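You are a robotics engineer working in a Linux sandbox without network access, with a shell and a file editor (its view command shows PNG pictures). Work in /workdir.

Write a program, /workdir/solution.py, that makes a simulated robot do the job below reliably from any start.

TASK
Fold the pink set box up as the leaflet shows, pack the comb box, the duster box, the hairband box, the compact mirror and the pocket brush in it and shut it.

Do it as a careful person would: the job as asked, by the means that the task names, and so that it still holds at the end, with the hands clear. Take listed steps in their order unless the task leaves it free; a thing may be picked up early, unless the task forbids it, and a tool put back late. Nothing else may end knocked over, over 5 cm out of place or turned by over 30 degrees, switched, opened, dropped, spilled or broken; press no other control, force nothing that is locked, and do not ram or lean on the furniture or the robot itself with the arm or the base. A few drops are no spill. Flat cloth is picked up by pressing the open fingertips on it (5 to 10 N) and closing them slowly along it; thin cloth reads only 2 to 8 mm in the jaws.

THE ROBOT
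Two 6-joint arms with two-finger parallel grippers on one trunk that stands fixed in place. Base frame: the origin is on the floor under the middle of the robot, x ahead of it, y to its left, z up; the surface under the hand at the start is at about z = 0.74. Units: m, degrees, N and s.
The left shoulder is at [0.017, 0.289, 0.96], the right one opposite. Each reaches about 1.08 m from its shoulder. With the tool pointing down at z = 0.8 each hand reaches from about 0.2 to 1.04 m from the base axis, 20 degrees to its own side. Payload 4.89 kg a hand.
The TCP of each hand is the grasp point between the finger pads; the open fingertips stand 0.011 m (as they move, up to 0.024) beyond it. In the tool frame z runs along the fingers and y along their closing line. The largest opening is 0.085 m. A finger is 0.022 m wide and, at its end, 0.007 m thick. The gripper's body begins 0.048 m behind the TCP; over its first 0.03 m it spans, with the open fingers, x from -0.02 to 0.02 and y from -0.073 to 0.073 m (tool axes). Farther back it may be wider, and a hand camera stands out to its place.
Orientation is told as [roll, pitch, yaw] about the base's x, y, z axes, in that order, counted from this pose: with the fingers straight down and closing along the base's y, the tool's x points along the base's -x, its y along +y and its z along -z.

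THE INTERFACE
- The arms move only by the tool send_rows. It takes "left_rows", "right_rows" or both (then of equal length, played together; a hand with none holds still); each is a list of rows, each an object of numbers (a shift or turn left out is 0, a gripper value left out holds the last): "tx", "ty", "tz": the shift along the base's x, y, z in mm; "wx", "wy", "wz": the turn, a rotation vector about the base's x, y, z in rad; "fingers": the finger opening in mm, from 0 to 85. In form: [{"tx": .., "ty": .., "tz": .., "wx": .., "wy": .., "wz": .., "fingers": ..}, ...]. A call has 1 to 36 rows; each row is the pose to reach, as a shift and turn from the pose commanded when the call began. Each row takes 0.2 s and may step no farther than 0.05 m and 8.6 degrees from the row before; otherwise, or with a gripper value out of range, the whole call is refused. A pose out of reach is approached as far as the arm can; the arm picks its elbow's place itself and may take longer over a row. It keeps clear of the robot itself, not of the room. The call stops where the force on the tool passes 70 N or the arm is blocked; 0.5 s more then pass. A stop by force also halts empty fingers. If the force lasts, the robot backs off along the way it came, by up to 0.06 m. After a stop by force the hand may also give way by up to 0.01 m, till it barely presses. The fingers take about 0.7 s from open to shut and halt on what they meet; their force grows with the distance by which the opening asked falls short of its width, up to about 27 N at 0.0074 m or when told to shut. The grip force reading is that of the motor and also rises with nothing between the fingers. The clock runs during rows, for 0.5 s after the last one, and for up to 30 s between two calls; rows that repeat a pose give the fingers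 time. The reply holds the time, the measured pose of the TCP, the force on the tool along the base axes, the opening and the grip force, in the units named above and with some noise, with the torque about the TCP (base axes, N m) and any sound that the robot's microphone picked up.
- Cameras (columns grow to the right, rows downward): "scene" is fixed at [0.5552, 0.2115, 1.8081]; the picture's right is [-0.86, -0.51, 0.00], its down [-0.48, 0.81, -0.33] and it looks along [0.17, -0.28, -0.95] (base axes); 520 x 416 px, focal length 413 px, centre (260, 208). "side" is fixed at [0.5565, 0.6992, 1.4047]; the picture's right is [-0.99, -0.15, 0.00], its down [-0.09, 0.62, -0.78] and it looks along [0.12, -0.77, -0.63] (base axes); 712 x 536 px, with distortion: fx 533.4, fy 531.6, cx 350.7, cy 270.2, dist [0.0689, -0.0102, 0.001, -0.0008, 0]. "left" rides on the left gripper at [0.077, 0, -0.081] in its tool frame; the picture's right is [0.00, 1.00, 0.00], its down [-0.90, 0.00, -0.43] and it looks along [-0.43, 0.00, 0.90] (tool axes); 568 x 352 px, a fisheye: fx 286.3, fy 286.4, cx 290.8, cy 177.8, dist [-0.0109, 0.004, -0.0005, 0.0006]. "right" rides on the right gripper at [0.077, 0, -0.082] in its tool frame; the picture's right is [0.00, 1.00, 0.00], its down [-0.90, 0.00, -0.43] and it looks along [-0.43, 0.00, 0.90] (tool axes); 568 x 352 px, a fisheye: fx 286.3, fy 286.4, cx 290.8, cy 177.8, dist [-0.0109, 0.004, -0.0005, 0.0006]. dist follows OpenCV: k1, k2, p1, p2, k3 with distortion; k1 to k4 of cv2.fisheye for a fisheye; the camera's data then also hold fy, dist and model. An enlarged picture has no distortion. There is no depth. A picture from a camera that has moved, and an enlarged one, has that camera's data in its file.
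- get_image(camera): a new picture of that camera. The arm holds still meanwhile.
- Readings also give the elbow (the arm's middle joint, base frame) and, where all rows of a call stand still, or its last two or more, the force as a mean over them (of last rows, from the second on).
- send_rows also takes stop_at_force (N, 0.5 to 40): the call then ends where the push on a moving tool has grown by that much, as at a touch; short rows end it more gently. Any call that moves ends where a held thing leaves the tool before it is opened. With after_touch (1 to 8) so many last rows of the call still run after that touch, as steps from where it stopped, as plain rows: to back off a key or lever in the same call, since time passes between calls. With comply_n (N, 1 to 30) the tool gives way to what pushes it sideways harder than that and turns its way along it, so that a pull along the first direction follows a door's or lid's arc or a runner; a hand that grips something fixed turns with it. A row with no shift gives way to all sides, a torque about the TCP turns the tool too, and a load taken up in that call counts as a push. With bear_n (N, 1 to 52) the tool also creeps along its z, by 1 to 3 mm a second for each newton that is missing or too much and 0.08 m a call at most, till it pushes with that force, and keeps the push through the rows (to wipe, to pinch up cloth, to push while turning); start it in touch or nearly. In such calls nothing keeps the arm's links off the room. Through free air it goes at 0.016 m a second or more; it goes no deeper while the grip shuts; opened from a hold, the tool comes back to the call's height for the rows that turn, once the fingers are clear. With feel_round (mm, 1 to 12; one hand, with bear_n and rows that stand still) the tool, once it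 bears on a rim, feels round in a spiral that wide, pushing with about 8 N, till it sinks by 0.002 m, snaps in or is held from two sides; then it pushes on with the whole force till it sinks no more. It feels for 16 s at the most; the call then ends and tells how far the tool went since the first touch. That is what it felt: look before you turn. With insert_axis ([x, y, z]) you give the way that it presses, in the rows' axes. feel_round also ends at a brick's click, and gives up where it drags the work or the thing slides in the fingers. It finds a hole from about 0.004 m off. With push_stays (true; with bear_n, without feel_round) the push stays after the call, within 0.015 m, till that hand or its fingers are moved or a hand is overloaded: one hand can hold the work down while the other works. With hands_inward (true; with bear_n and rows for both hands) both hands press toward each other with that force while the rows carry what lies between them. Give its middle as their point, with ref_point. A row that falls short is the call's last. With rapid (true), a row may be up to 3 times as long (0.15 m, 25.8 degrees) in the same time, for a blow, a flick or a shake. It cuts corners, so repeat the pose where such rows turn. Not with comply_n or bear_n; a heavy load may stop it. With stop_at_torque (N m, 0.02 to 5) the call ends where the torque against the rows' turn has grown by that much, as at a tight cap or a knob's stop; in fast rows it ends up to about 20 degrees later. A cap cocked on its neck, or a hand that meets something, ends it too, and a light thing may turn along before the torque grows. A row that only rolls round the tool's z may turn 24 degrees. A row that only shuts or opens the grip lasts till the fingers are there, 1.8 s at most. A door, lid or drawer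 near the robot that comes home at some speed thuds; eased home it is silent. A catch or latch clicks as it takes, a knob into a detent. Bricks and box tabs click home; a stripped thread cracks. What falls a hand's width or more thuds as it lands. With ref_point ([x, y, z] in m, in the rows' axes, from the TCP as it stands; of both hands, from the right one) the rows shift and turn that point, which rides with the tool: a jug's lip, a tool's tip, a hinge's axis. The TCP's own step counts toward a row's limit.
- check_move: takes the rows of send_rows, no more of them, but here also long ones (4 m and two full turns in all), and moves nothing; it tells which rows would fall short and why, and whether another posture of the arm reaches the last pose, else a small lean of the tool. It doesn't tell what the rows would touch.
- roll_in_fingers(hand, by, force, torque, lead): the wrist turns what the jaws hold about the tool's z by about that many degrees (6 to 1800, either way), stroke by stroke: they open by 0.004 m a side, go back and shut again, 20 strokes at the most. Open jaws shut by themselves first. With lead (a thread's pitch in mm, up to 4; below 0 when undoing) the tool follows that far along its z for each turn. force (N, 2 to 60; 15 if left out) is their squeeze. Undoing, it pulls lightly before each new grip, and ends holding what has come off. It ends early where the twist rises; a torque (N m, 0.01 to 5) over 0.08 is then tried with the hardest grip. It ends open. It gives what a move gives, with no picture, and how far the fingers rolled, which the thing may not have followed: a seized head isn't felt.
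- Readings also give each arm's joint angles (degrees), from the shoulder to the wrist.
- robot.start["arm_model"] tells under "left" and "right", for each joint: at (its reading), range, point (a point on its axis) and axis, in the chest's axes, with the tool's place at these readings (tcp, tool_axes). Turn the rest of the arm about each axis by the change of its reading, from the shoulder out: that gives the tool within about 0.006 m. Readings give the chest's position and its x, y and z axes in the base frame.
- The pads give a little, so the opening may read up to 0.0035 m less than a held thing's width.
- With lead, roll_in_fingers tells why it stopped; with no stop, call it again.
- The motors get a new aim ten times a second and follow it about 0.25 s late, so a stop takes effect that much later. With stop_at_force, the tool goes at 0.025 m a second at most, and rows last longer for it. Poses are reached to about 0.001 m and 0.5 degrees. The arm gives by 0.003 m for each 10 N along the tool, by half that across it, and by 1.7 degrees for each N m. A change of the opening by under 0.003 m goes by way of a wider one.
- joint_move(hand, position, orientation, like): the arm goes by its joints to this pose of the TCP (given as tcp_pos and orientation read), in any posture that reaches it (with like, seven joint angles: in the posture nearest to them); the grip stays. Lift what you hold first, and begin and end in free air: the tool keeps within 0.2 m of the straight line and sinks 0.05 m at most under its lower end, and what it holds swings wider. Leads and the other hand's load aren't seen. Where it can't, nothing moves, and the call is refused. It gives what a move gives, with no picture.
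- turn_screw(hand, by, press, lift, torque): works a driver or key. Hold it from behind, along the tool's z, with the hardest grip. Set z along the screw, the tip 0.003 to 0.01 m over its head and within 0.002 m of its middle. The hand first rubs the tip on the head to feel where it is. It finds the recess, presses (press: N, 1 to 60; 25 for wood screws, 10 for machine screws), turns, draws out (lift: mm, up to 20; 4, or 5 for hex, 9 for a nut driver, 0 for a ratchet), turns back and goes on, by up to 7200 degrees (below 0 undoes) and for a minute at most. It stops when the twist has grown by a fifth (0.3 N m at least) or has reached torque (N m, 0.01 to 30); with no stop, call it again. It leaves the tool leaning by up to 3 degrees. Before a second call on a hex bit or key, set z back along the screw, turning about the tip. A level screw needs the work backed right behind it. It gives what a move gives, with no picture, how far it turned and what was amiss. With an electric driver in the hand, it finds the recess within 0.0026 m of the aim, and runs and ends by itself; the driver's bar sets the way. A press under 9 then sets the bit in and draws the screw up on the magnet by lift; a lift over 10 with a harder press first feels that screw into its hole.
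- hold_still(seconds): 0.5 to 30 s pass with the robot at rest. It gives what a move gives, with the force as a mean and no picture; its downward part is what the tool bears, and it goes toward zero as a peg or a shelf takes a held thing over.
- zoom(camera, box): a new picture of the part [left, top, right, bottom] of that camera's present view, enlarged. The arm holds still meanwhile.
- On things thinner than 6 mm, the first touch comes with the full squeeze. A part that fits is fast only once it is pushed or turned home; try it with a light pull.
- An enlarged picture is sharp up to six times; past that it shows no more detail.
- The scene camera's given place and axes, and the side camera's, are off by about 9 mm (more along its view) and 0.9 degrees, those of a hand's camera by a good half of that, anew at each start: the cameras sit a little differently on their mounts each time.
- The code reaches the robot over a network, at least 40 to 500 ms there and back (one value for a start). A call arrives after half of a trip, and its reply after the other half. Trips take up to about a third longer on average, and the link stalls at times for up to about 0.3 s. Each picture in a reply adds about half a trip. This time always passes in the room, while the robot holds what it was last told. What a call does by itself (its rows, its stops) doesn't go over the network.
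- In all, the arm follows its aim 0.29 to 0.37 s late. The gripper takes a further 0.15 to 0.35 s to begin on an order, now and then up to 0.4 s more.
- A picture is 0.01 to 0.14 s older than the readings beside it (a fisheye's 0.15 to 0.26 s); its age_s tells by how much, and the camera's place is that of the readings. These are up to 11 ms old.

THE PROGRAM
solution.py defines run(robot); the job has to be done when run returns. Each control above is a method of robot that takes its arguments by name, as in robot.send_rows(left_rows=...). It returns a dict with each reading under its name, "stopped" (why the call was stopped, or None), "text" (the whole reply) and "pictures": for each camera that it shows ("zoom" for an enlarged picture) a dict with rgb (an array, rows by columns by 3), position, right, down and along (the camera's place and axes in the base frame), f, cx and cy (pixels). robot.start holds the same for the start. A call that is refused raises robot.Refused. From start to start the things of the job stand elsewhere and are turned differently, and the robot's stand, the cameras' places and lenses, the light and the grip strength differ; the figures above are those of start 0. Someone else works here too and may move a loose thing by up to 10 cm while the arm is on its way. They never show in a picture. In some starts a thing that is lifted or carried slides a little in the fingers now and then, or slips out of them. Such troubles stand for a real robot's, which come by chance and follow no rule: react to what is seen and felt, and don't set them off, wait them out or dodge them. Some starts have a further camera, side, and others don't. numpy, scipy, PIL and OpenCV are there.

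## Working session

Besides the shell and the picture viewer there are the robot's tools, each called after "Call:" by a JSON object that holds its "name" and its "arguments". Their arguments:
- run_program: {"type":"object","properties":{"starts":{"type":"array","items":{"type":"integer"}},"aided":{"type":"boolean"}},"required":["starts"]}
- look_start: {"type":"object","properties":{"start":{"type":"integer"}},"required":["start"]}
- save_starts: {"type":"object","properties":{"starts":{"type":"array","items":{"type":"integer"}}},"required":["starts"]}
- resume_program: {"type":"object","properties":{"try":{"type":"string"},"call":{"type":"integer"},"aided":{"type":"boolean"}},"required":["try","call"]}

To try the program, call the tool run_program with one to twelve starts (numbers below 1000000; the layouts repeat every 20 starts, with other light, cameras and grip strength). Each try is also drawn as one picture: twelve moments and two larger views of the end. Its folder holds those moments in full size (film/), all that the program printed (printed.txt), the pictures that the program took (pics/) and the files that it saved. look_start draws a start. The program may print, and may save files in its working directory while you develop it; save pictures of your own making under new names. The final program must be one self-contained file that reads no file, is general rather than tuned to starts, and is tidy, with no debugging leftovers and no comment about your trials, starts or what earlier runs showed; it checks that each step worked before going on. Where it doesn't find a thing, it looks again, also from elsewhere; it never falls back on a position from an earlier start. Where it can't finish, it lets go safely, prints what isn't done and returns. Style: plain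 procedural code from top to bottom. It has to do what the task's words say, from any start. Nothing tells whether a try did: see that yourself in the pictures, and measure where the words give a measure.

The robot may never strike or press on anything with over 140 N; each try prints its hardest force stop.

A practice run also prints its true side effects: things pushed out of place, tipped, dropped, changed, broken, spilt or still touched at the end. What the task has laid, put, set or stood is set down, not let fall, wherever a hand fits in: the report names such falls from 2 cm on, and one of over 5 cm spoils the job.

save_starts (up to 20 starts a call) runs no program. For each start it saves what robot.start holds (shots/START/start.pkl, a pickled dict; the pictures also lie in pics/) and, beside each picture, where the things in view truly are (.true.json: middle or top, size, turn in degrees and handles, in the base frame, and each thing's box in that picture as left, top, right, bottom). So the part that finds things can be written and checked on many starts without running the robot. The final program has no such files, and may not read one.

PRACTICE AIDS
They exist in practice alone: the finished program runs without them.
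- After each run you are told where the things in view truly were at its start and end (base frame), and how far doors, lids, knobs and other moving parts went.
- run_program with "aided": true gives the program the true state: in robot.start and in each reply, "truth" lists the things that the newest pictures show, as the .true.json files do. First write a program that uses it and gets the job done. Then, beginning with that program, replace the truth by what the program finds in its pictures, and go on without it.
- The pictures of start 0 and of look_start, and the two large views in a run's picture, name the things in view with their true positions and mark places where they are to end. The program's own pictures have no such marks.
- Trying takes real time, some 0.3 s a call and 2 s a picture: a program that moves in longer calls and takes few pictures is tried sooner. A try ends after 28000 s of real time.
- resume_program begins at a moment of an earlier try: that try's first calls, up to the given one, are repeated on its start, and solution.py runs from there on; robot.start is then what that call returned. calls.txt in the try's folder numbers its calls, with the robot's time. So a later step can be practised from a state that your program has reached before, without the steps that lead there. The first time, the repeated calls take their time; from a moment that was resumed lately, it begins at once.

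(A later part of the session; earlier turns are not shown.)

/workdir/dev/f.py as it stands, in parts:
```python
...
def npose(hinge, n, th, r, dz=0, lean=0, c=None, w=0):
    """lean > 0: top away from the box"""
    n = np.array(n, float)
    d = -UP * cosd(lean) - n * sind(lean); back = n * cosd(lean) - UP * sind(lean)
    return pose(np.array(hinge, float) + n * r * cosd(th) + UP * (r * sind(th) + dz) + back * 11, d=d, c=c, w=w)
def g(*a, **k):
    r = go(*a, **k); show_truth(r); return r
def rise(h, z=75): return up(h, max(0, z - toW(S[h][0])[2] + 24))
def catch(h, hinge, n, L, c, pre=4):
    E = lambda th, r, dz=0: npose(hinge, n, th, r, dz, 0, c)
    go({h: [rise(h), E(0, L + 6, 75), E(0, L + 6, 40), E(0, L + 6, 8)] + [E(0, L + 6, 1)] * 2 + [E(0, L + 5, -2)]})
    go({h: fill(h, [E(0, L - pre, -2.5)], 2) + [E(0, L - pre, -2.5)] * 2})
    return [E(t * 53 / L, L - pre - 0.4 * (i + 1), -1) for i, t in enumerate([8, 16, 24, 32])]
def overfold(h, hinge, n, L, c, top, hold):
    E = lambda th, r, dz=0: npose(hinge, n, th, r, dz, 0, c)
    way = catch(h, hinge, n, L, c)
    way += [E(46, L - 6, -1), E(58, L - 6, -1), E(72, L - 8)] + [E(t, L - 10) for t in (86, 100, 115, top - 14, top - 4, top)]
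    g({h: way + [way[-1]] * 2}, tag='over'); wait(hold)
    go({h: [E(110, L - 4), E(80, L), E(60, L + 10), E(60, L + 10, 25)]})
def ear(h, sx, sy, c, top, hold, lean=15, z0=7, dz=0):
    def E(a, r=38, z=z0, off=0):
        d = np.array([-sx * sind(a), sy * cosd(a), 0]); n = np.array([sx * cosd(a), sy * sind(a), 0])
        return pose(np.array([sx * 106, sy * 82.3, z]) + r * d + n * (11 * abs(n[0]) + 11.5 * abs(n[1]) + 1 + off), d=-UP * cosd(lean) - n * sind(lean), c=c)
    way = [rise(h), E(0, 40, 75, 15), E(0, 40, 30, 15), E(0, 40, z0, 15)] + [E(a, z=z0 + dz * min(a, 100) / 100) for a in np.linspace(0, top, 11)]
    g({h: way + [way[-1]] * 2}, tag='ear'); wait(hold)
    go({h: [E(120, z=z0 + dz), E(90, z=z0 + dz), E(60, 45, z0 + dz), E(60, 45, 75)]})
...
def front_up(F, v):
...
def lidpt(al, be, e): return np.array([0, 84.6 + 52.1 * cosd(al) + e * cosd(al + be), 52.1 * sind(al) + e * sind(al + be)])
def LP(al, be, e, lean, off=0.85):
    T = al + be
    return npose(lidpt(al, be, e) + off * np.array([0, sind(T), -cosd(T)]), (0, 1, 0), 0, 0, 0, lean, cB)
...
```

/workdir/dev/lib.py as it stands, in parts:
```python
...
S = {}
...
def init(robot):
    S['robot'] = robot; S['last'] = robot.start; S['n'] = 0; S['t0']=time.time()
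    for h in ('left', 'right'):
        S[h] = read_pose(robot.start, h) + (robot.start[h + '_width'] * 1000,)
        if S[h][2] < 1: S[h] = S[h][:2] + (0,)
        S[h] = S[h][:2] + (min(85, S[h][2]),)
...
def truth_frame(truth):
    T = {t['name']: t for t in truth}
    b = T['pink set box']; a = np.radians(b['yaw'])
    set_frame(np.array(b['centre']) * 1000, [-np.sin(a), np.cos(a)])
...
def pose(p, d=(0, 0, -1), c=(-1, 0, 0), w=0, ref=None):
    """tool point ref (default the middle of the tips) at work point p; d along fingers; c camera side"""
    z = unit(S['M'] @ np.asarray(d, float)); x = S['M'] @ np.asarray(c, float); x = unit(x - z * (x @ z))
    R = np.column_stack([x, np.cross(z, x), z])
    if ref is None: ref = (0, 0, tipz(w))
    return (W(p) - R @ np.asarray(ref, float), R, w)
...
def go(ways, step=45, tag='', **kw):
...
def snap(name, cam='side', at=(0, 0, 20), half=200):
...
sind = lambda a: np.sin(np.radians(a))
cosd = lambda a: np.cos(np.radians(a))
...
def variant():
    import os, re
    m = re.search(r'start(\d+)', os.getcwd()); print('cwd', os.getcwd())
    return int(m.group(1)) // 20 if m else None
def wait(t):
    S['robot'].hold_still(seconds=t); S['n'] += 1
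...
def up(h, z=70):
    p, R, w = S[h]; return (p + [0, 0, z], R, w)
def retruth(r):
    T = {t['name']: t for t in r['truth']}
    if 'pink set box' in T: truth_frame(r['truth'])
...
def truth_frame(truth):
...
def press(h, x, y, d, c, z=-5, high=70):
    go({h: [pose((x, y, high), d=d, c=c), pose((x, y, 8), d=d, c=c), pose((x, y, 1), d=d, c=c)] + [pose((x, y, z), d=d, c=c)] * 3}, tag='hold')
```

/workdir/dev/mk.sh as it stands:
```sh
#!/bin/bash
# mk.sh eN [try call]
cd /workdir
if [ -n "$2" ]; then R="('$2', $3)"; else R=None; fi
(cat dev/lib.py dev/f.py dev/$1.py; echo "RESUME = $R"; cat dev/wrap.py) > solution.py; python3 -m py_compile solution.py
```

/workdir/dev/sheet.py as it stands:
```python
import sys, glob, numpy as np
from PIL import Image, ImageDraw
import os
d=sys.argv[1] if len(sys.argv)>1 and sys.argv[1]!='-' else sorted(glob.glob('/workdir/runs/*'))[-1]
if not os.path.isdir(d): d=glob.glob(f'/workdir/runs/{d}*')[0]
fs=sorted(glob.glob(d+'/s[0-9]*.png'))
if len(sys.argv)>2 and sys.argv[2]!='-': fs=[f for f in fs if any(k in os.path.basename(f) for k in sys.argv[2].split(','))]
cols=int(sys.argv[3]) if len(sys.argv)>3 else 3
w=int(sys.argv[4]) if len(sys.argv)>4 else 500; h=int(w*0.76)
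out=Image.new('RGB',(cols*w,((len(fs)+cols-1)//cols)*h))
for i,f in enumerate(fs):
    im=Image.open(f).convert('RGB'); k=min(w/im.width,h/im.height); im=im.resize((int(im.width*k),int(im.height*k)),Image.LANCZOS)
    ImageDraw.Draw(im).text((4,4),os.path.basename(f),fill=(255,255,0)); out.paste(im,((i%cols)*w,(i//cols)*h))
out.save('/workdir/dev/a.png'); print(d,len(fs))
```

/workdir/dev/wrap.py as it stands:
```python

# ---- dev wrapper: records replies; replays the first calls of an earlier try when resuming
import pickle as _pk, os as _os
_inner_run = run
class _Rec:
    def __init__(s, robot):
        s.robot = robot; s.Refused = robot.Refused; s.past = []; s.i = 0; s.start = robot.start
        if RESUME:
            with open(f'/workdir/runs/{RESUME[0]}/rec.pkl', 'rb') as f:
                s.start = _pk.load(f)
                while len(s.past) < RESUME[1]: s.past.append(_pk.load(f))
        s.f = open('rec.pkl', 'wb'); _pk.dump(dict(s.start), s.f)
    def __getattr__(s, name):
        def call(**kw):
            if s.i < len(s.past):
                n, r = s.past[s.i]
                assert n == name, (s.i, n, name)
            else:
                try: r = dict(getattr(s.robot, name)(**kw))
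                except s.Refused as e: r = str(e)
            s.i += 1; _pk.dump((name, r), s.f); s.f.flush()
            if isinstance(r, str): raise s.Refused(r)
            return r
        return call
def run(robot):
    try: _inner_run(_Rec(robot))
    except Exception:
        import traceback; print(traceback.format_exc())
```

Call:
{"name": "resume_program", "arguments": {"try": "021_start11", "call": 33, "aided": true}}

```text
start 11: the program ran to its end; ended at 227 s after 64 calls; force stops 0; side effects: none; picture: runs/025_start11/film.png
truly, at the start (base frame, m): pink set box middle [0.679, 0.159, 0.741], turned 162.0 degrees; comb box middle [0.719, -0.364, 0.748], turned 169.0 degrees; pink set box inside top [0.679, 0.158, 0.742], turned 162.0 degrees; duster box middle [0.506, -0.296, 0.753], turned 103.0 degrees; hairband box middle [0.805, -0.23, 0.751], turned -42.0 degrees; compact mirror middle [0.568, 0.443, 0.748], turned 58.0 degrees; pocket brush middle [0.7, 0.472, 0.752], turned -32.0 degrees; pink set box inner wall middle [0.732, 0.318, 0.741], turned to -0.0 degrees (shut 90.0, open 0.0); pink set box wall top middle [0.723, 0.291, 0.741], turned to -0.0 degrees (shut 90.0, open 0.0); pink set box right front ear middle [0.59, 0.307, 0.741], turned to -0.0 degrees (shut 90.0, open 0.0); pink set box lid flap middle [0.578, -0.145, 0.741], turned to 0.0 degrees (shut 90.0, open 0.0); pink set box front wall middle [0.714, 0.264, 0.741], turned to -0.0 degrees (shut 90.0, open 0.0); pink set box lid middle [0.61, -0.047, 0.741], turned to 0.0 degrees (shut 90.0, open 0.0); pink set box right lid wing middle [0.492, -0.012, 0.741], turned to 0.0 degrees (shut 90.0, open 0.0); pink set box left front ear middle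 [0.84, 0.223, 0.741], turned to -0.0 degrees (shut 90.0, open 0.0); pink set box left lid wing middle [0.726, -0.09, 0.741], turned to 0.0 degrees (shut 90.0, open 0.0)
truly, at the end (base frame, m): pink set box middle [0.684, 0.16, 0.741], turned 162.0 degrees; comb box middle [0.719, -0.364, 0.748], turned 169.0 degrees; pink set box inside top [0.684, 0.159, 0.742], turned 162.0 degrees; duster box middle [0.506, -0.296, 0.753], turned 103.0 degrees; hairband box middle [0.805, -0.23, 0.751], turned -42.0 degrees; compact mirror middle [0.568, 0.443, 0.748], turned 58.0 degrees; pocket brush middle [0.7, 0.472, 0.752], turned -32.0 degrees; pink set box lid flap middle [0.701, 0.211, 0.861], turned to 101.4 degrees (shut 90.0, open 0.0); pink set box lid middle [0.678, 0.139, 0.837], turned to 62.3 degrees (shut 90.0, open 0.0); pink set box wall top middle [0.711, 0.238, 0.793], turned to 87.7 degrees (shut 90.0, open 0.0); pink set box right lid wing middle [0.586, 0.185, 0.822], turned to 93.3 degrees (shut 90.0, open 0.0); pink set box left lid wing middle [0.778, 0.121, 0.822], turned to 93.6 degrees (shut 90.0, open 0.0); pink set box front wall middle [0.711, 0.24, 0.767], turned to 89.5 degrees (shut 90.0, open 0.0); pink set box inner wall middle [0.71, 0.236, 0.768], turned to 91.5 degrees (shut 90.0, open 0.0); pink set box back wall middle [0.657, 0.077, 0.767], turned to 84.4 degrees (shut 90.0, open 0.0); pink set box right side middle [0.584, 0.193, 0.767], turned to 89.4 degrees (shut 90.0, open 0.0)
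truly, parts that move: pink set box inner wall turns from 90 (shut) to 0 (open) degrees: -0 at the start, -0 to 124 on the way, 91.5 at the end; pink set box wall top turns from 90 (shut) to 0 (open) degrees: -0 at the start, -0 to 90 on the way, 87.7 at the end; pink set box right front ear turns from 90 (shut) to 0 (open) degrees: -0 at the start, -0 to -0 on the way, -0 at the end; pink set box lid flap turns from 90 (shut) to 0 (open) degrees: 0 at the start, 0 to 172 on the way, 101.4 at the end; pink set box front wall turns from 90 (shut) to 0 (open) degrees: -0 at the start, -0 to 90.4 on the way, 89.5 at the end; pink set box lid turns from 90 (shut) to 0 (open) degrees: 0 at the start, -0.3 to 92.1 on the way, 62.3 at the end; pink set box right lid wing turns from 90 (shut) to 0 (open) degrees: 0 at the start, 0 to 162 on the way, 93.3 at the end; pink set box left front ear turns from 90 (shut) to 0 (open) degrees: -0 at the start, -0 to 89.6 on the way, 89.6 at the end
```

```bash
cd /workdir; python3 dev/lg.py 025_start11 | tail -n +19; grep -i "click\|sound\|heard" runs/025_start11/log.txt; python3 dev/sheet.py 025_start11 lidrest,stop,close,end 3 500
```

```text
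[34] t=84.8 latch w=0.3 Fl=[-7.9 7.8 26.5] Fr=[ 2.1 -1.1 15.1] heard: click, click | iwall=90 wtop=90 lside=89
[35] t=86.4 off w=0.3 Fl=[-0.4 -0.4 -0.2] Fr=[ 1.7 -0.2 17. ] | wtop=88
[38] t=96.5 ear w=0.0 Fl=[-2.3 2.6 17.7] Fr=[-0.1 0.2 0. ] | rbear=158
[41] t=107.2 ear w=0.0 Fl=[-1.9 1.6 17.6] Fr=[-0. 0.1 0. ] | lbear=160 rbear=89
[44] snap backears | lbear=92
[49] t=125.7 over w=0.0 Fl=[-5.9 0.3 19.7] Fr=[0.5 0.6 1.6] | llwing=162
[54] t=140.7 over w=0.0 Fl=[-1. -0.4 18.4] Fr=[ 0. -0.5 1.9] | rlwing=162 llwing=94
[57] snap wingB | rlwing=94
[60] t=156.9 over w=0.0 Fl=[-0.3 -2. 18. ] Fr=[-0.3 3.3 5.1] | box=(0,-0,162.0,t0) lflap=172
[63] snap flap | lflap=102
[68] t=176.9 lid w=0.0 Fl=[-4. 1.1 19.9] Fr=[-0.2 0.2 0.8] | box=(1,-3,161.0,t0) lid=10
[69] t=178.5 lid arc w=0.0 Fl=[-4.5 0.8 20.2] Fr=[-0.1 0.3 -1.5] | box=(1,-3,161.0,t0) lid=13
[70] snap lid | box=(1,-3,161.0,t0)
[71] t=181.4 lid arc w=0.0 Fl=[-3.4 1.3 21.2] Fr=[1.1 1.1 0.1] | box=(1,-3,161.0,t0) lid=16
[72] snap lid | box=(1,-3,161.0,t0) bwall=90
[74] t=190.8 lid back w=0.0 Fl=[-3.3 -0.8 20.4] Fr=[-1. 0.1 0.4] | box=(1,-3,161.0,t0) lid=5 bwall=44
[75] snap lidrest | box=(1,-3,161.0,t0)
[77] snap stop | box=(2,-1,161.0,t0)
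[79] t=198.1 close (69, 77, 85) w=0.0 Fl=[-0.3 -0.5 0. ] Fr=[0. 0.4 0.2] | lid=8
[80] t=199.7 close (93, 101) w=0.0 Fl=[ 0.1 0.6 -0.4] Fr=[0.5 0.3 0.3] | lid=10
[81] snap close | 
[82] t=201.6 close (109, 117, 125) w=0.0 Fl=[-0.3 -0.3 -0.1] Fr=[-0. 0.9 0.1] | box=(0,-0,162.0,t0) lid=34 bwall=90
[83] t=202.9 close (133, 141) w=0.0 Fl=[ 0.6 0.2 -0.3] Fr=[0.8 0.9 0.7] | lid=51
[84] snap close | 
[85] t=204.6 close (147, 153) w=0.0 Fl=[-0.3 0. -1.2] Fr=[ 0. -0.2 0.8] | lid=62
[86] t=205.8 close (158, 162) w=0.0 Fl=[-0.6 -0.8 -0.1] Fr=[0.2 0.3 0.3] | lid=74
[87] snap close | 
[88] t=207.5 close (166, 170) w=0.0 Fl=[-0.1 0.8 0.3] Fr=[ 0.2 -0.8 0.5] | lid=84
[89] snap close | 
[90] t=209.2 close (174, 177) w=0.0 Fl=[ 0.2 -0.1 -0.3] Fr=[-0.6 -0.8 1.7] | lid=92
[91] t=210.4 close (180, 181) w=0.0 Fl=[-0.1 -1.1 -0.8] Fr=[-1.6 2.8 14.3] | 
[92] snap close | 
[95] snap end | lid=62 bwall=84
[97] snap end | 

[34] t=84.8 rt=11 latch l err=[ 0.3  1.6 12.8] 0.7deg w=0.3 Fl=[-7.9  7.8 26.5] Fr=[ 2.1 -1.1 15.1] heard: click, click
/workdir/runs/025_start11 9
```

View /workdir/dev/a.png

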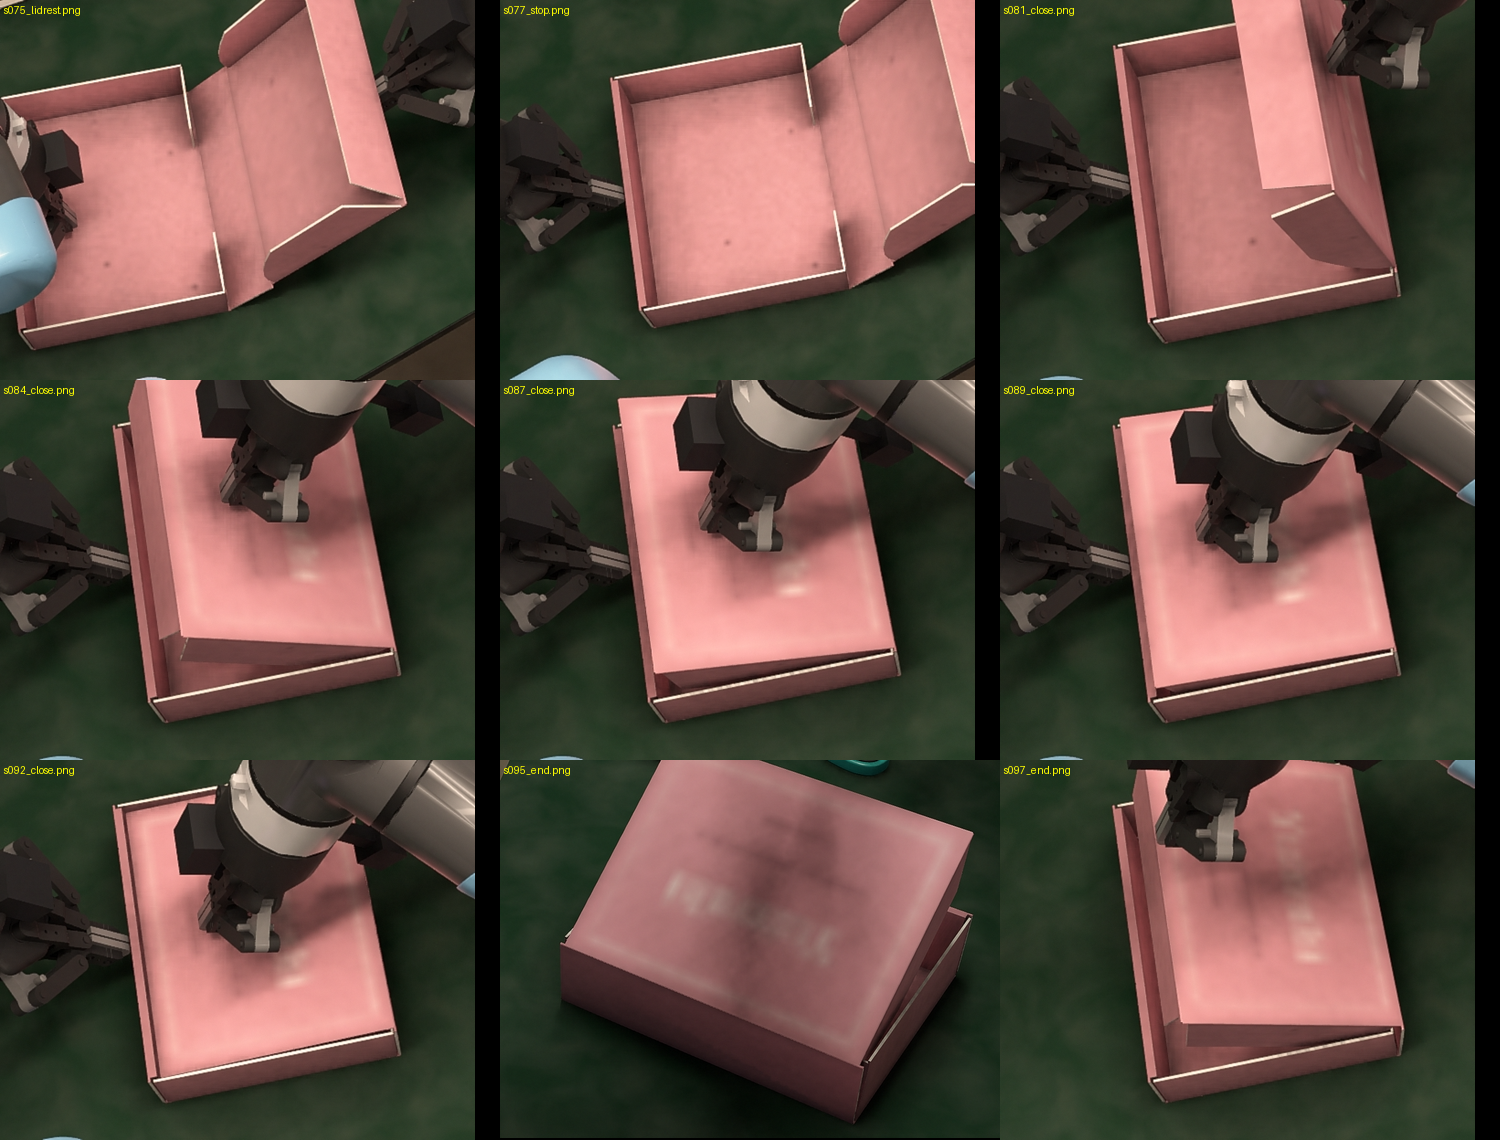

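```bash
cd /workdir; cat > dev/e20.py <<'E'
def FPt(al, be, ph, r):
    a = al + be + ph
    return lidpt(al, be, 161.9) + r * np.array([0, cosd(a), sind(a)]) + 0.85 * np.array([0, sind(a), -cosd(a)])
def eB(p, lean): return npose(p, (0, 1, 0), 0, 0, 0, lean, cB)
def eF(p, lean): return npose(p, (0, -1, 0), 0, 0, 0, lean, cF)
def run(robot):
    init(robot); truth_frame(robot.start['truth']); v = variant() % 4
    F, B = S['F'], S['B']
    go({F: [pose((120, -60, 75), c=cN)], B: [pose((0, 70, 75), d=dB, c=cB)]})
    press(B, 0, 70, dB, cB)
    sd = (153, 6)
    overfold(F, (106, -60, 0), (1, 0, 0), 52.3, cN, *sd)
    retruth(snap('sideA'))
    overfold(F, (-106, -60, 0), (-1, 0, 0), 52.3, cN, *sd)
    retruth(snap('sideB'))
    k = dict(z0=7, dz=0)
    ear(F, -1, -1, cN, 163, 2, **k); ear(F, 1, -1, cN, 163, 2, **k); retruth(snap('ears'))
    Q = front_up(F, v)
    g({F: [Q(-81, 24, 5), Q(-81, 24, 0), Q(-81, 14, 0), Q(-81, 8, 0), Q(-81, 4, 0), Q(-81, 1, 0), Q(-81, 1, 0), Q(-81, 1, 0)]}, tag='latch')
    g({F: [Q(-80, 14, 0), Q(-76, 24, 0), Q(-40, 25, 5)]}, tag='off')
    d3 = (0, 0.2, -1)
    go({B: [up(B), pose((-100, 150, 100), c=cN)], F: [pose((0, -45, 30), d=d3, c=cF)]})
    press(F, 0, -45, d3, cF, high=20)
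    ear(B, -1, 1, cN, 163, 2, **k); ear(B, 1, 1, cN, 163, 2, **k); retruth(snap('backears'))
    go({B: [rise(B), pose((150, 260, 90), c=cN)], F: [rise(F, 90)]})
    press(F, 0, 150, dF, cF, high=90)
    overfold(B, (102.5, 260, 0), (1, 0, 0), 45.5, cN, 156, 3)
    overfold(B, (-102.5, 260, 0), (-1, 0, 0), 45.5, cN, 156, 3); retruth(snap('wingB'))
    if v == 0: overfold(B, (0, 298.6, 0), (0, 1, 0), 45.4, cB, 160, 4)
    else:
        E = lambda th, r, dz=0: npose((0, 298.6, 0), (0, 1, 0), th, r, dz, 0, cB)
        way = catch(B, (0, 298.6, 0), (0, 1, 0), 45.4, cB) + [E(46, 39.4, -1), E(58, 39.4, -1), E(72, 37.4), E(86, 35.4), E(100, 35.4), E(100, 35.4)]
        g({B: way}, tag='flap'); wait(5); go({B: [E(80, 40), E(55, 44), E(45, 50), E(45, 55, 25)]})
    retruth(snap('flap'))
    go({F: [rise(F, 90)]})
    press(F, 0, -45, d3, cF, high=90)
    p0 = 92 if v == 0 else 55
    top = 125 if v == 0 else 96
    go({B: [eB(FPt(0, 0, p0, 22) + [0, 25, 30], 38), eB(FPt(0, 0, p0, 22) + [0, 12, 0], 38)]})
    g({B: [eB(FPt(0, 0, ph, 22), 38) for ph in np.linspace(p0, top, 5)] + [eB(FPt(0, be, top, 22), 38 - be * (0.9 if v == 0 else 0.4)) for be in range(6, 55, 6)]}, tag='lift')
    snap('lift', 'side', (0, 220, 50), 200); wait(4)
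    g({B: [eB(FPt(0, be, top - (54 - be) * 1.5, 22), 20) for be in (45, 36, 27)] + [eB((0, 335, 85), 35), eB((0, 335, 25), 45)]}, tag='release')
    retruth(snap('lifted', 'side', (0, 220, 50), 200))
    P = lambda psi, rho, lean: npose((0, 84.6, 0), (0, 1, 0), psi, rho, 0, lean, cB)
    g({B: [P(7, 200, 45), P(12, 192, 45)] + [P(p, 187, 45) for p in (17, 22, 28, 34, 40)]}, tag='lid arc')
    stop = lambda y, z: npose((0, y, z), (0, -1, 0), 0, 0, 0, 40, cF)
    if v == 0:
        g({B: [P(p, 186, 45) for p in (48, 56, 62)] + [LP(0, 90, 100, 40), LP(0, 90, 42, 35)] + [LP(0, be, 42, 35) for be in (100, 110, 120, 128, 134, 136, 136)]}, step=15, tag='crease')
        snap('crease', 'side', (0, 100, 50), 200); wait(6)
        g({B: [LP(0, be, 42, 40) for be in (120, 100, 80, 60)]}, tag='rel'); snap('rest', 'side', (0, 100, 50), 200)
        go({F: [pose((0, -45, 90), d=d3, c=cF), stop(-100, 90), stop(-100, 35), stop(-86, 35)]})
        go({B: [LP(0, 60, 16, 40)]})
        for A in ((0, 10, 20), (30, 40), (50, 60), (68, 75), (80, 84), (87, 90)):
            r = g({B: [LP(a, 86 - a * 0.95, 16 * max(0, 1 - a / 80) - 1, 35) for a in A]}, tag=f'close {A}')
            if A[-1] in (40, 75, 90): snap('close', 'side', (0, 0, 40), 170)
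        go({B: [eB((0, 100, 60), 30), eB((0, 100, 120), 25), LP(90, 70, 125, 25)]})
        g({B: [LP(90, be, 125, 25) for be in (80, 86, 90, 92, 92, 92)]}, tag='home')
    else:
        g({B: [P(p, 186, 45 - (p - 40) * 0.4) for p in (48, 56, 64, 72, 80, 88, 96, 103)]}, tag='lid arc'); wait(5)
        g({B: [P(p, 186, 45 - (p - 40) * 0.4) for p in (96, 88, 80, 72, 64, 56, 48)]}, tag='lid back'); snap('lidrest', 'scene', (0, 120, 50), 200)
        go({F: [pose((0, -45, 90), d=d3, c=cF), stop(-100, 90), stop(-100, 35), stop(-86, 35)]}); retruth(snap('stop', 'scene', (0, 20, 50), 200))
        e = [0, 125, 40, 25][v]
        go({B: [LP(50, 12, 125, 45, 10)]})
        g({B: [LP(min(89, t - 12), t - min(89, t - 12), 125, max(30, 110 - t)) for t in (69, 77, 85, 93, 101, 109)] + [LP(89, 20, e, 30)]}, step=20, tag='up')
        g({B: [LP(89, t - 89, e, 25) for t in (117, 125, 133, 141, 147, 152, 156, 156)]}, step=20, tag='down'); snap('close', 'scene', (0, 0, 40), 170)
        go({F: [stop(-135, 35), eF((0, -135, 120), 25), eF(FPt(90, 66, 45, 30), 25)]})
        if v == 1:
            g({F: [eF(FPt(89, 67, 62, 28), 25)] * 2}, tag='touch')
            g({B: [up(B, 20), eB((0, 115, 130), 25), eB((0, 110, 40), 25), eB((0, 86, 40), 25), eB((0, 86, 40), 25)]}, step=25, tag='behind'); snap('close', 'scene', (0, 0, 40), 170)
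            for be, ph, rr in ((67, 75, 28), (67, 90, 28), (68, 104, 28), (72, 106, 26), (77, 102, 21)):
                g({F: [eF(FPt(90, be, ph, rr), 25)] * 2}, step=6, tag=f'tuck {be} {ph}')
            snap('tucked', 'scene', (0, 0, 40), 170)
            g({F: [eF((0, -100, 70), 25), eF((0, -100, 120), 25), eF((0, -55, 120), 10), eF((0, -55, 90), 10)]}, tag='over')
            g({F: [eF((0, -55, z), 10) for z in (80, 70, 60, 54, 50, 48, 48, 48)]}, tag='home')
        else:
            for be, ph, rr in ((66, 62, 33), (66, 76, 33), (66, 90, 33), (66, 106, 33), (72, 105, 29), (77, 101, 22)):
                g({F: [eF(FPt(90, be, ph, rr), 25)] * 2, B: [LP(90, be, e, 25)] * 2}, step=6, tag=f'tuck {be} {ph}')
            snap('tucked', 'scene', (0, 0, 40), 170)
            g({F: [eF((0, -100, 70), 25), eF((0, -100, 120), 25), eF((0, -55, 120), 10), eF((0, -55, 90), 10)]}, tag='over')
            g({F: [eF((0, -55, z), 10) for z in (80, 70, 60, 54, 50, 48, 48, 48)]}, tag='home')
    snap('home', 'scene', (0, 0, 40), 170); wait(8)
    go({B: [up(B, 10), up(B, 150)], F: [up(F, 10), up(F, 150)] if v else [stop(-130, 45), stop(-180, 150)]}, step=25)
    snap('end', 'side', (0, 0, 40), 170); wait(20); snap('end', 'scene', (0, 0, 40), 170)
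E
dev/mk.sh e20
```

```text
(no output)
```

Call:
{"name": "run_program", "arguments": {"starts": [11,31,51,71], "aided": true}}

```text
start 11: the program ran to its end; ended at 252 s after 96 calls; force stops 0; side effects: none; picture: runs/026_start11/film.png
truly, at the start (base frame, m): pink set box middle [0.679, 0.159, 0.741], turned 162.0 degrees; comb box middle [0.719, -0.364, 0.748], turned 169.0 degrees; pink set box inside top [0.679, 0.158, 0.742], turned 162.0 degrees; duster box middle [0.506, -0.296, 0.753], turned 103.0 degrees; hairband box middle [0.805, -0.23, 0.751], turned -42.0 degrees; compact mirror middle [0.568, 0.443, 0.748], turned 58.0 degrees; pocket brush middle [0.7, 0.472, 0.752], turned -32.0 degrees; pink set box inner wall middle [0.732, 0.318, 0.741], turned to -0.0 degrees (shut 90.0, open 0.0); pink set box wall top middle [0.723, 0.291, 0.741], turned to -0.0 degrees (shut 90.0, open 0.0); pink set box right front ear middle [0.59, 0.307, 0.741], turned to -0.0 degrees (shut 90.0, open 0.0); pink set box lid flap middle [0.578, -0.145, 0.741], turned to 0.0 degrees (shut 90.0, open 0.0); pink set box front wall middle [0.714, 0.264, 0.741], turned to -0.0 degrees (shut 90.0, open 0.0); pink set box lid middle [0.61, -0.047, 0.741], turned to 0.0 degrees (shut 90.0, open 0.0); pink set box right lid wing middle [0.492, -0.012, 0.741], turned to 0.0 degrees (shut 90.0, open 0.0); pink set box left front ear middle [0.84, 0.223, 0.741], turned to -0.0 degrees (shut 90.0, open 0.0); pink set box left lid wing middle [0.726, -0.09, 0.741], turned to 0.0 degrees (shut 90.0, open 0.0)
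truly, at the end (base frame, m): pink set box middle [0.683, 0.158, 0.741], turned 161.0 degrees; comb box middle [0.719, -0.364, 0.748], turned 169.0 degrees; pink set box inside top [0.682, 0.157, 0.742], turned 161.0 degrees; duster box middle [0.506, -0.296, 0.753], turned 103.0 degrees; hairband box middle [0.805, -0.23, 0.751], turned -42.0 degrees; compact mirror middle [0.568, 0.443, 0.748], turned 58.0 degrees; pocket brush middle [0.7, 0.472, 0.752], turned -32.0 degrees; pink set box wall top middle [0.709, 0.237, 0.793], turned to 87.7 degrees (shut 90.0, open 0.0); pink set box front wall middle [0.71, 0.239, 0.767], turned to 89.5 degrees (shut 90.0, open 0.0); pink set box inner wall middle [0.708, 0.234, 0.768], turned to 91.5 degrees (shut 90.0, open 0.0); pink set box right front ear middle [0.636, 0.261, 0.767], turned to 89.6 degrees (shut 90.0, open 0.0); pink set box left front ear middle [0.782, 0.212, 0.767], turned to 89.6 degrees (shut 90.0, open 0.0); pink set box left side middle [0.784, 0.125, 0.767], turned to 89.1 degrees (shut 90.0, open 0.0); pink set box right side middle [0.582, 0.192, 0.767], turned to 89.1 degrees (shut 90.0, open 0.0); pink set box left back ear middle [0.731, 0.056, 0.767], turned to 91.2 degrees (shut 90.0, open 0.0); pink set box right back ear middle [0.582, 0.105, 0.767], turned to 89.9 degrees (shut 90.0, open 0.0)
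truly, parts that move: pink set box inner wall turns from 90 (shut) to 0 (open) degrees: -0 at the start, -0 to 126.5 on the way, 91.5 at the end; pink set box wall top turns from 90 (shut) to 0 (open) degrees: -0 at the start, -0 to 89.8 on the way, 87.7 at the end; pink set box right front ear turns from 90 (shut) to 0 (open) degrees: -0 at the start, -24 to 159.8 on the way, 89.6 at the end; pink set box lid flap turns from 90 (shut) to 0 (open) degrees: 0 at the start, 0 to 161.9 on the way, 94.6 at the end; pink set box front wall turns from 90 (shut) to 0 (open) degrees: -0 at the start, -0 to 90.6 on the way, 89.5 at the end; pink set box lid turns from 90 (shut) to 0 (open) degrees: 0 at the start, -0.4 to 0.1 on the way, 0 at the end; pink set box right lid wing turns from 90 (shut) to 0 (open) degrees: 0 at the start, 0 to 156 on the way, 90 at the end; pink set box left front ear turns from 90 (shut) to 0 (open) degrees: -0 at the start, -27.7 to 160.2 on the way, 89.6 at the end

start 31: the program ran to its end; ended at 260 s after 100 calls; force stops 0; side effects: travel box lid is still touched; picture: runs/026_start31/film.png
truly, at the start (base frame, m): pink set box middle [0.679, 0.159, 0.741], turned 162.0 degrees; comb box middle [0.719, -0.364, 0.748], turned 169.0 degrees; pink set box inside top [0.679, 0.158, 0.742], turned 162.0 degrees; duster box middle [0.506, -0.296, 0.753], turned 103.0 degrees; hairband box middle [0.805, -0.23, 0.751], turned -42.0 degrees; compact mirror middle [0.568, 0.443, 0.748], turned 58.0 degrees; pocket brush middle [0.7, 0.472, 0.752], turned -32.0 degrees; pink set box lid flap middle [0.578, -0.145, 0.741], turned to 0.0 degrees (shut 90.0, open 0.0); pink set box inner wall middle [0.732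, 0.318, 0.741], turned to -0.0 degrees (shut 90.0, open 0.0); pink set box left lid wing middle [0.726, -0.09, 0.741], turned to 0.0 degrees (shut 90.0, open 0.0); pink set box wall top middle [0.723, 0.291, 0.741], turned to -0.0 degrees (shut 90.0, open 0.0); pink set box lid middle [0.61, -0.047, 0.741], turned to 0.0 degrees (shut 90.0, open 0.0); pink set box front wall middle [0.714, 0.264, 0.741], turned to -0.0 degrees (shut 90.0, open 0.0); pink set box right front ear middle [0.59, 0.307, 0.741], turned to -0.0 degrees (shut 90.0, open 0.0); pink set box right side middle [0.554, 0.201, 0.741], turned to 0.0 degrees (shut 90.0, open 0.0); pink set box right lid wing middle [0.492, -0.012, 0.741], turned to 0.0 degrees (shut 90.0, open 0.0)
truly, at the end (base frame, m): pink set box middle [0.692, 0.188, 0.741], turned 162.0 degrees; comb box middle [0.719, -0.364, 0.748], turned 169.0 degrees; pink set box inside top [0.691, 0.187, 0.742], turned 162.0 degrees; duster box middle [0.506, -0.296, 0.753], turned 103.0 degrees; hairband box middle [0.805, -0.23, 0.751], turned -42.0 degrees; compact mirror middle [0.568, 0.443, 0.748], turned 58.0 degrees; pocket brush middle [0.7, 0.472, 0.752], turned -32.0 degrees; pink set box lid flap middle [0.663, 0.098, 0.953], turned to 60.5 degrees (shut 90.0, open 0.0); pink set box lid middle [0.657, 0.078, 0.862], turned to 41.2 degrees (shut 90.0, open 0.0); pink set box right lid wing middle [0.565, 0.129, 0.865], turned to 89.4 degrees (shut 90.0, open 0.0); pink set box left lid wing middle [0.76, 0.066, 0.865], turned to 91.1 degrees (shut 90.0, open 0.0); pink set box wall top middle [0.717, 0.267, 0.793], turned to 88.2 degrees (shut 90.0, open 0.0); pink set box back wall middle [0.661, 0.092, 0.761], turned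 to 50.1 degrees (shut 90.0, open 0.0); pink set box inner wall middle [0.716, 0.264, 0.768], turned to 91.0 degrees (shut 90.0, open 0.0); pink set box front wall middle [0.718, 0.269, 0.767], turned to 89.5 degrees (shut 90.0, open 0.0); pink set box right back ear middle [0.592, 0.133, 0.767], turned to 89.0 degrees (shut 90.0, open 0.0)
truly, parts that move: pink set box lid flap turns from 90 (shut) to 0 (open) degrees: 0 at the start, 0 to 102.9 on the way, 60.5 at the end; pink set box inner wall turns from 90 (shut) to 0 (open) degrees: -0 at the start, -0 to 127.1 on the way, 91 at the end; pink set box left lid wing turns from 90 (shut) to 0 (open) degrees: 0 at the start, 0 to 158.2 on the way, 91.1 at the end; pink set box wall top turns from 90 (shut) to 0 (open) degrees: -0 at the start, -0 to 90 on the way, 88.2 at the end; pink set box lid turns from 90 (shut) to 0 (open) degrees: 0 at the start, -0.2 to 72.8 on the way, 41.2 at the end; pink set box front wall turns from 90 (shut) to 0 (open) degrees: -0 at the start, -0 to 90.6 on the way, 89.5 at the end; pink set box right front ear turns from 90 (shut) to 0 (open) degrees: -0 at the start, -28.3 to 157.4 on the way, 89.6 at the end; pink set box right side turns from 90 (shut) to 0 (open) degrees: 0 at the start, 0 to 150.3 on the way, 89.1 at the end

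start 51: the program ran to its end; ended at 244 s after 93 calls; force stops 0; side effects: none; picture: runs/026_start51/film.png
truly, at the start (base frame, m): pink set box middle [0.679, 0.159, 0.741], turned 162.0 degrees; comb box middle [0.719, -0.364, 0.748], turned 169.0 degrees; pink set box inside top [0.679, 0.158, 0.742], turned 162.0 degrees; duster box middle [0.506, -0.296, 0.753], turned 103.0 degrees; hairband box middle [0.805, -0.23, 0.751], turned -42.0 degrees; compact mirror middle [0.568, 0.443, 0.748], turned 58.0 degrees; pocket brush middle [0.7, 0.472, 0.752], turned -32.0 degrees; pink set box right front ear middle [0.59, 0.307, 0.741], turned to -0.0 degrees (shut 90.0, open 0.0); pink set box inner wall middle [0.732, 0.318, 0.741], turned to -0.0 degrees (shut 90.0, open 0.0); pink set box wall top middle [0.723, 0.291, 0.741], turned to -0.0 degrees (shut 90.0, open 0.0); pink set box front wall middle [0.714, 0.264, 0.741], turned to -0.0 degrees (shut 90.0, open 0.0); pink set box lid flap middle [0.578, -0.145, 0.741], turned to 0.0 degrees (shut 90.0, open 0.0); pink set box right side middle [0.554, 0.201, 0.741], turned to 0.0 degrees (shut 90.0, open 0.0); pink set box left lid wing middle [0.726, -0.09, 0.741], turned to 0.0 degrees (shut 90.0, open 0.0); pink set box lid middle [0.61, -0.047, 0.741], turned to 0.0 degrees (shut 90.0, open 0.0); pink set box left front ear middle [0.84, 0.223, 0.741], turned to -0.0 degrees (shut 90.0, open 0.0)
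truly, at the end (base frame, m): pink set box middle [0.683, 0.16, 0.741], turned 162.0 degrees; comb box middle [0.719, -0.364, 0.748], turned 169.0 degrees; pink set box inside top [0.683, 0.159, 0.742], turned 162.0 degrees; duster box middle [0.506, -0.296, 0.753], turned 103.0 degrees; hairband box middle [0.805, -0.23, 0.751], turned -42.0 degrees; compact mirror middle [0.568, 0.443, 0.748], turned 58.0 degrees; pocket brush middle [0.7, 0.472, 0.752], turned -32.0 degrees; pink set box wall top middle [0.709, 0.238, 0.793], turned to 92.2 degrees (shut 90.0, open 0.0); pink set box inner wall middle [0.708, 0.235, 0.767], turned to 87.0 degrees (shut 90.0, open 0.0); pink set box front wall middle [0.71, 0.24, 0.767], turned to 89.5 degrees (shut 90.0, open 0.0); pink set box left front ear middle [0.781, 0.214, 0.766], turned to 89.6 degrees (shut 90.0, open 0.0); pink set box right front ear middle [0.637, 0.262, 0.766], turned to 89.6 degrees (shut 90.0, open 0.0); pink set box right back ear middle [0.584, 0.107, 0.766], turned to 91.7 degrees (shut 90.0, open 0.0); pink set box left back ear middle [0.731, 0.057, 0.766], turned to 89.1 degrees (shut 90.0, open 0.0); pink set box left side middle [0.783, 0.127, 0.767], turned to 90.9 degrees (shut 90.0, open 0.0); pink set box lid middle [0.619, -0.034, 0.787], turned to 34.2 degrees (shut 90.0, open 0.0)
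truly, parts that move: pink set box right front ear turns from 90 (shut) to 0 (open) degrees: -0 at the start, -30.5 to 158.6 on the way, 89.6 at the end; pink set box inner wall turns from 90 (shut) to 0 (open) degrees: -0 at the start, -0 to 87.2 on the way, 87 at the end; pink set box wall top turns from 90 (shut) to 0 (open) degrees: -0 at the start, -0 to 93.3 on the way, 92.2 at the end; pink set box front wall turns from 90 (shut) to 0 (open) degrees: -0 at the start, -0 to 91.8 on the way, 89.5 at the end; pink set box lid flap turns from 90 (shut) to 0 (open) degrees: 0 at the start, 0 to 99.7 on the way, 58.9 at the end; pink set box right side turns from 90 (shut) to 0 (open) degrees: 0 at the start, 0 to 150.7 on the way, 91.2 at the end; pink set box left lid wing turns from 90 (shut) to 0 (open) degrees: 0 at the start, 0 to 157.9 on the way, 90.9 at the end; pink set box lid turns from 90 (shut) to 0 (open) degrees: 0 at the start, -0.3 to 93.3 on the way, 34.2 at the end

start 71: the program ran to its end; ended at 260 s after 98 calls; force stops 0; side effects: none; picture: runs/026_start71/film.png
truly, at the start (base frame, m): pink set box middle [0.679, 0.159, 0.741], turned 162.0 degrees; comb box middle [0.719, -0.364, 0.748], turned 169.0 degrees; pink set box inside top [0.679, 0.158, 0.742], turned 162.0 degrees; duster box middle [0.506, -0.296, 0.753], turned 103.0 degrees; hairband box middle [0.805, -0.23, 0.751], turned -42.0 degrees; compact mirror middle [0.568, 0.443, 0.748], turned 58.0 degrees; pocket brush middle [0.7, 0.472, 0.752], turned -32.0 degrees; pink set box lid flap middle [0.578, -0.145, 0.741], turned to 0.0 degrees (shut 90.0, open 0.0); pink set box left lid wing middle [0.726, -0.09, 0.741], turned to 0.0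 degrees (shut 90.0, open 0.0); pink set box lid middle [0.61, -0.047, 0.741], turned to 0.0 degrees (shut 90.0, open 0.0); pink set box right front ear middle [0.59, 0.307, 0.741], turned to -0.0 degrees (shut 90.0, open 0.0); pink set box wall top middle [0.723, 0.291, 0.741], turned to -0.0 degrees (shut 90.0, open 0.0); pink set box inner wall middle [0.732, 0.318, 0.741], turned to -0.0 degrees (shut 90.0, open 0.0); pink set box front wall middle [0.714, 0.264, 0.741], turned to -0.0 degrees (shut 90.0, open 0.0); pink set box right side middle [0.554, 0.201, 0.741], turned to 0.0 degrees (shut 90.0, open 0.0); pink set box left back ear middle [0.769, 0.013, 0.741], turned to 0.0 degrees (shut 90.0, open 0.0)
truly, at the end (base frame, m): pink set box middle [0.675, 0.134, 0.742], turned 162.0 degrees; comb box middle [0.719, -0.364, 0.748], turned 169.0 degrees; pink set box inside top [0.675, 0.133, 0.743], turned 162.0 degrees; duster box middle [0.506, -0.296, 0.753], turned 103.0 degrees; hairband box middle [0.805, -0.23, 0.751], turned -42.0 degrees; compact mirror middle [0.568, 0.443, 0.748], turned 58.0 degrees; pocket brush middle [0.7, 0.472, 0.752], turned -32.0 degrees; pink set box inner wall middle [0.715, 0.253, 0.792], turned to 62.5 degrees (shut 90.0, open 0.0); pink set box wall top middle [0.717, 0.26, 0.766], turned to 22.3 degrees (shut 90.0, open 0.0); pink set box left front ear middle [0.777, 0.188, 0.77], turned to 88.8 degrees (shut 90.0, open 0.0); pink set box right front ear middle [0.626, 0.238, 0.77], turned to 88.8 degrees (shut 90.0, open 0.0); pink set box left back ear middle [0.726, 0.03, 0.771], turned to 87.2 degrees (shut 90.0, open 0.0); pink set box right back ear middle [0.572, 0.083, 0.771], turned to 90.5 degrees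 (shut 90.0, open 0.0); pink set box front wall middle [0.709, 0.237, 0.753], turned to 27.0 degrees (shut 90.0, open 0.0); pink set box back wall middle [0.64, 0.029, 0.742], turned to -1.8 degrees (shut 90.0, open 0.0); pink set box left side middle [0.778, 0.1, 0.768], turned to 83.4 degrees (shut 90.0, open 0.0)
truly, parts that move: pink set box lid flap turns from 90 (shut) to 0 (open) degrees: 0 at the start, 0 to 99.2 on the way, 63.8 at the end; pink set box left lid wing turns from 90 (shut) to 0 (open) degrees: 0 at the start, 0 to 153.6 on the way, 88.6 at the end; pink set box lid turns from 90 (shut) to 0 (open) degrees: 0 at the start, -0.3 to 3.7 on the way, 2.5 at the end; pink set box right front ear turns from 90 (shut) to 0 (open) degrees: -0 at the start, -28.3 to 158.7 on the way, 88.8 at the end; pink set box wall top turns from 90 (shut) to 0 (open) degrees: -0 at the start, -0 to 52.7 on the way, 22.3 at the end; pink set box inner wall turns from 90 (shut) to 0 (open) degrees: -0 at the start, -0 to 127 on the way, 62.5 at the end; pink set box front wall turns from 90 (shut) to 0 (open) degrees: -0 at the start, -0 to 90.6 on the way, 27 at the end; pink set box right side turns from 90 (shut) to 0 (open) degrees: 0 at the start, 0 to 150.3 on the way, 84.3 at the end
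```

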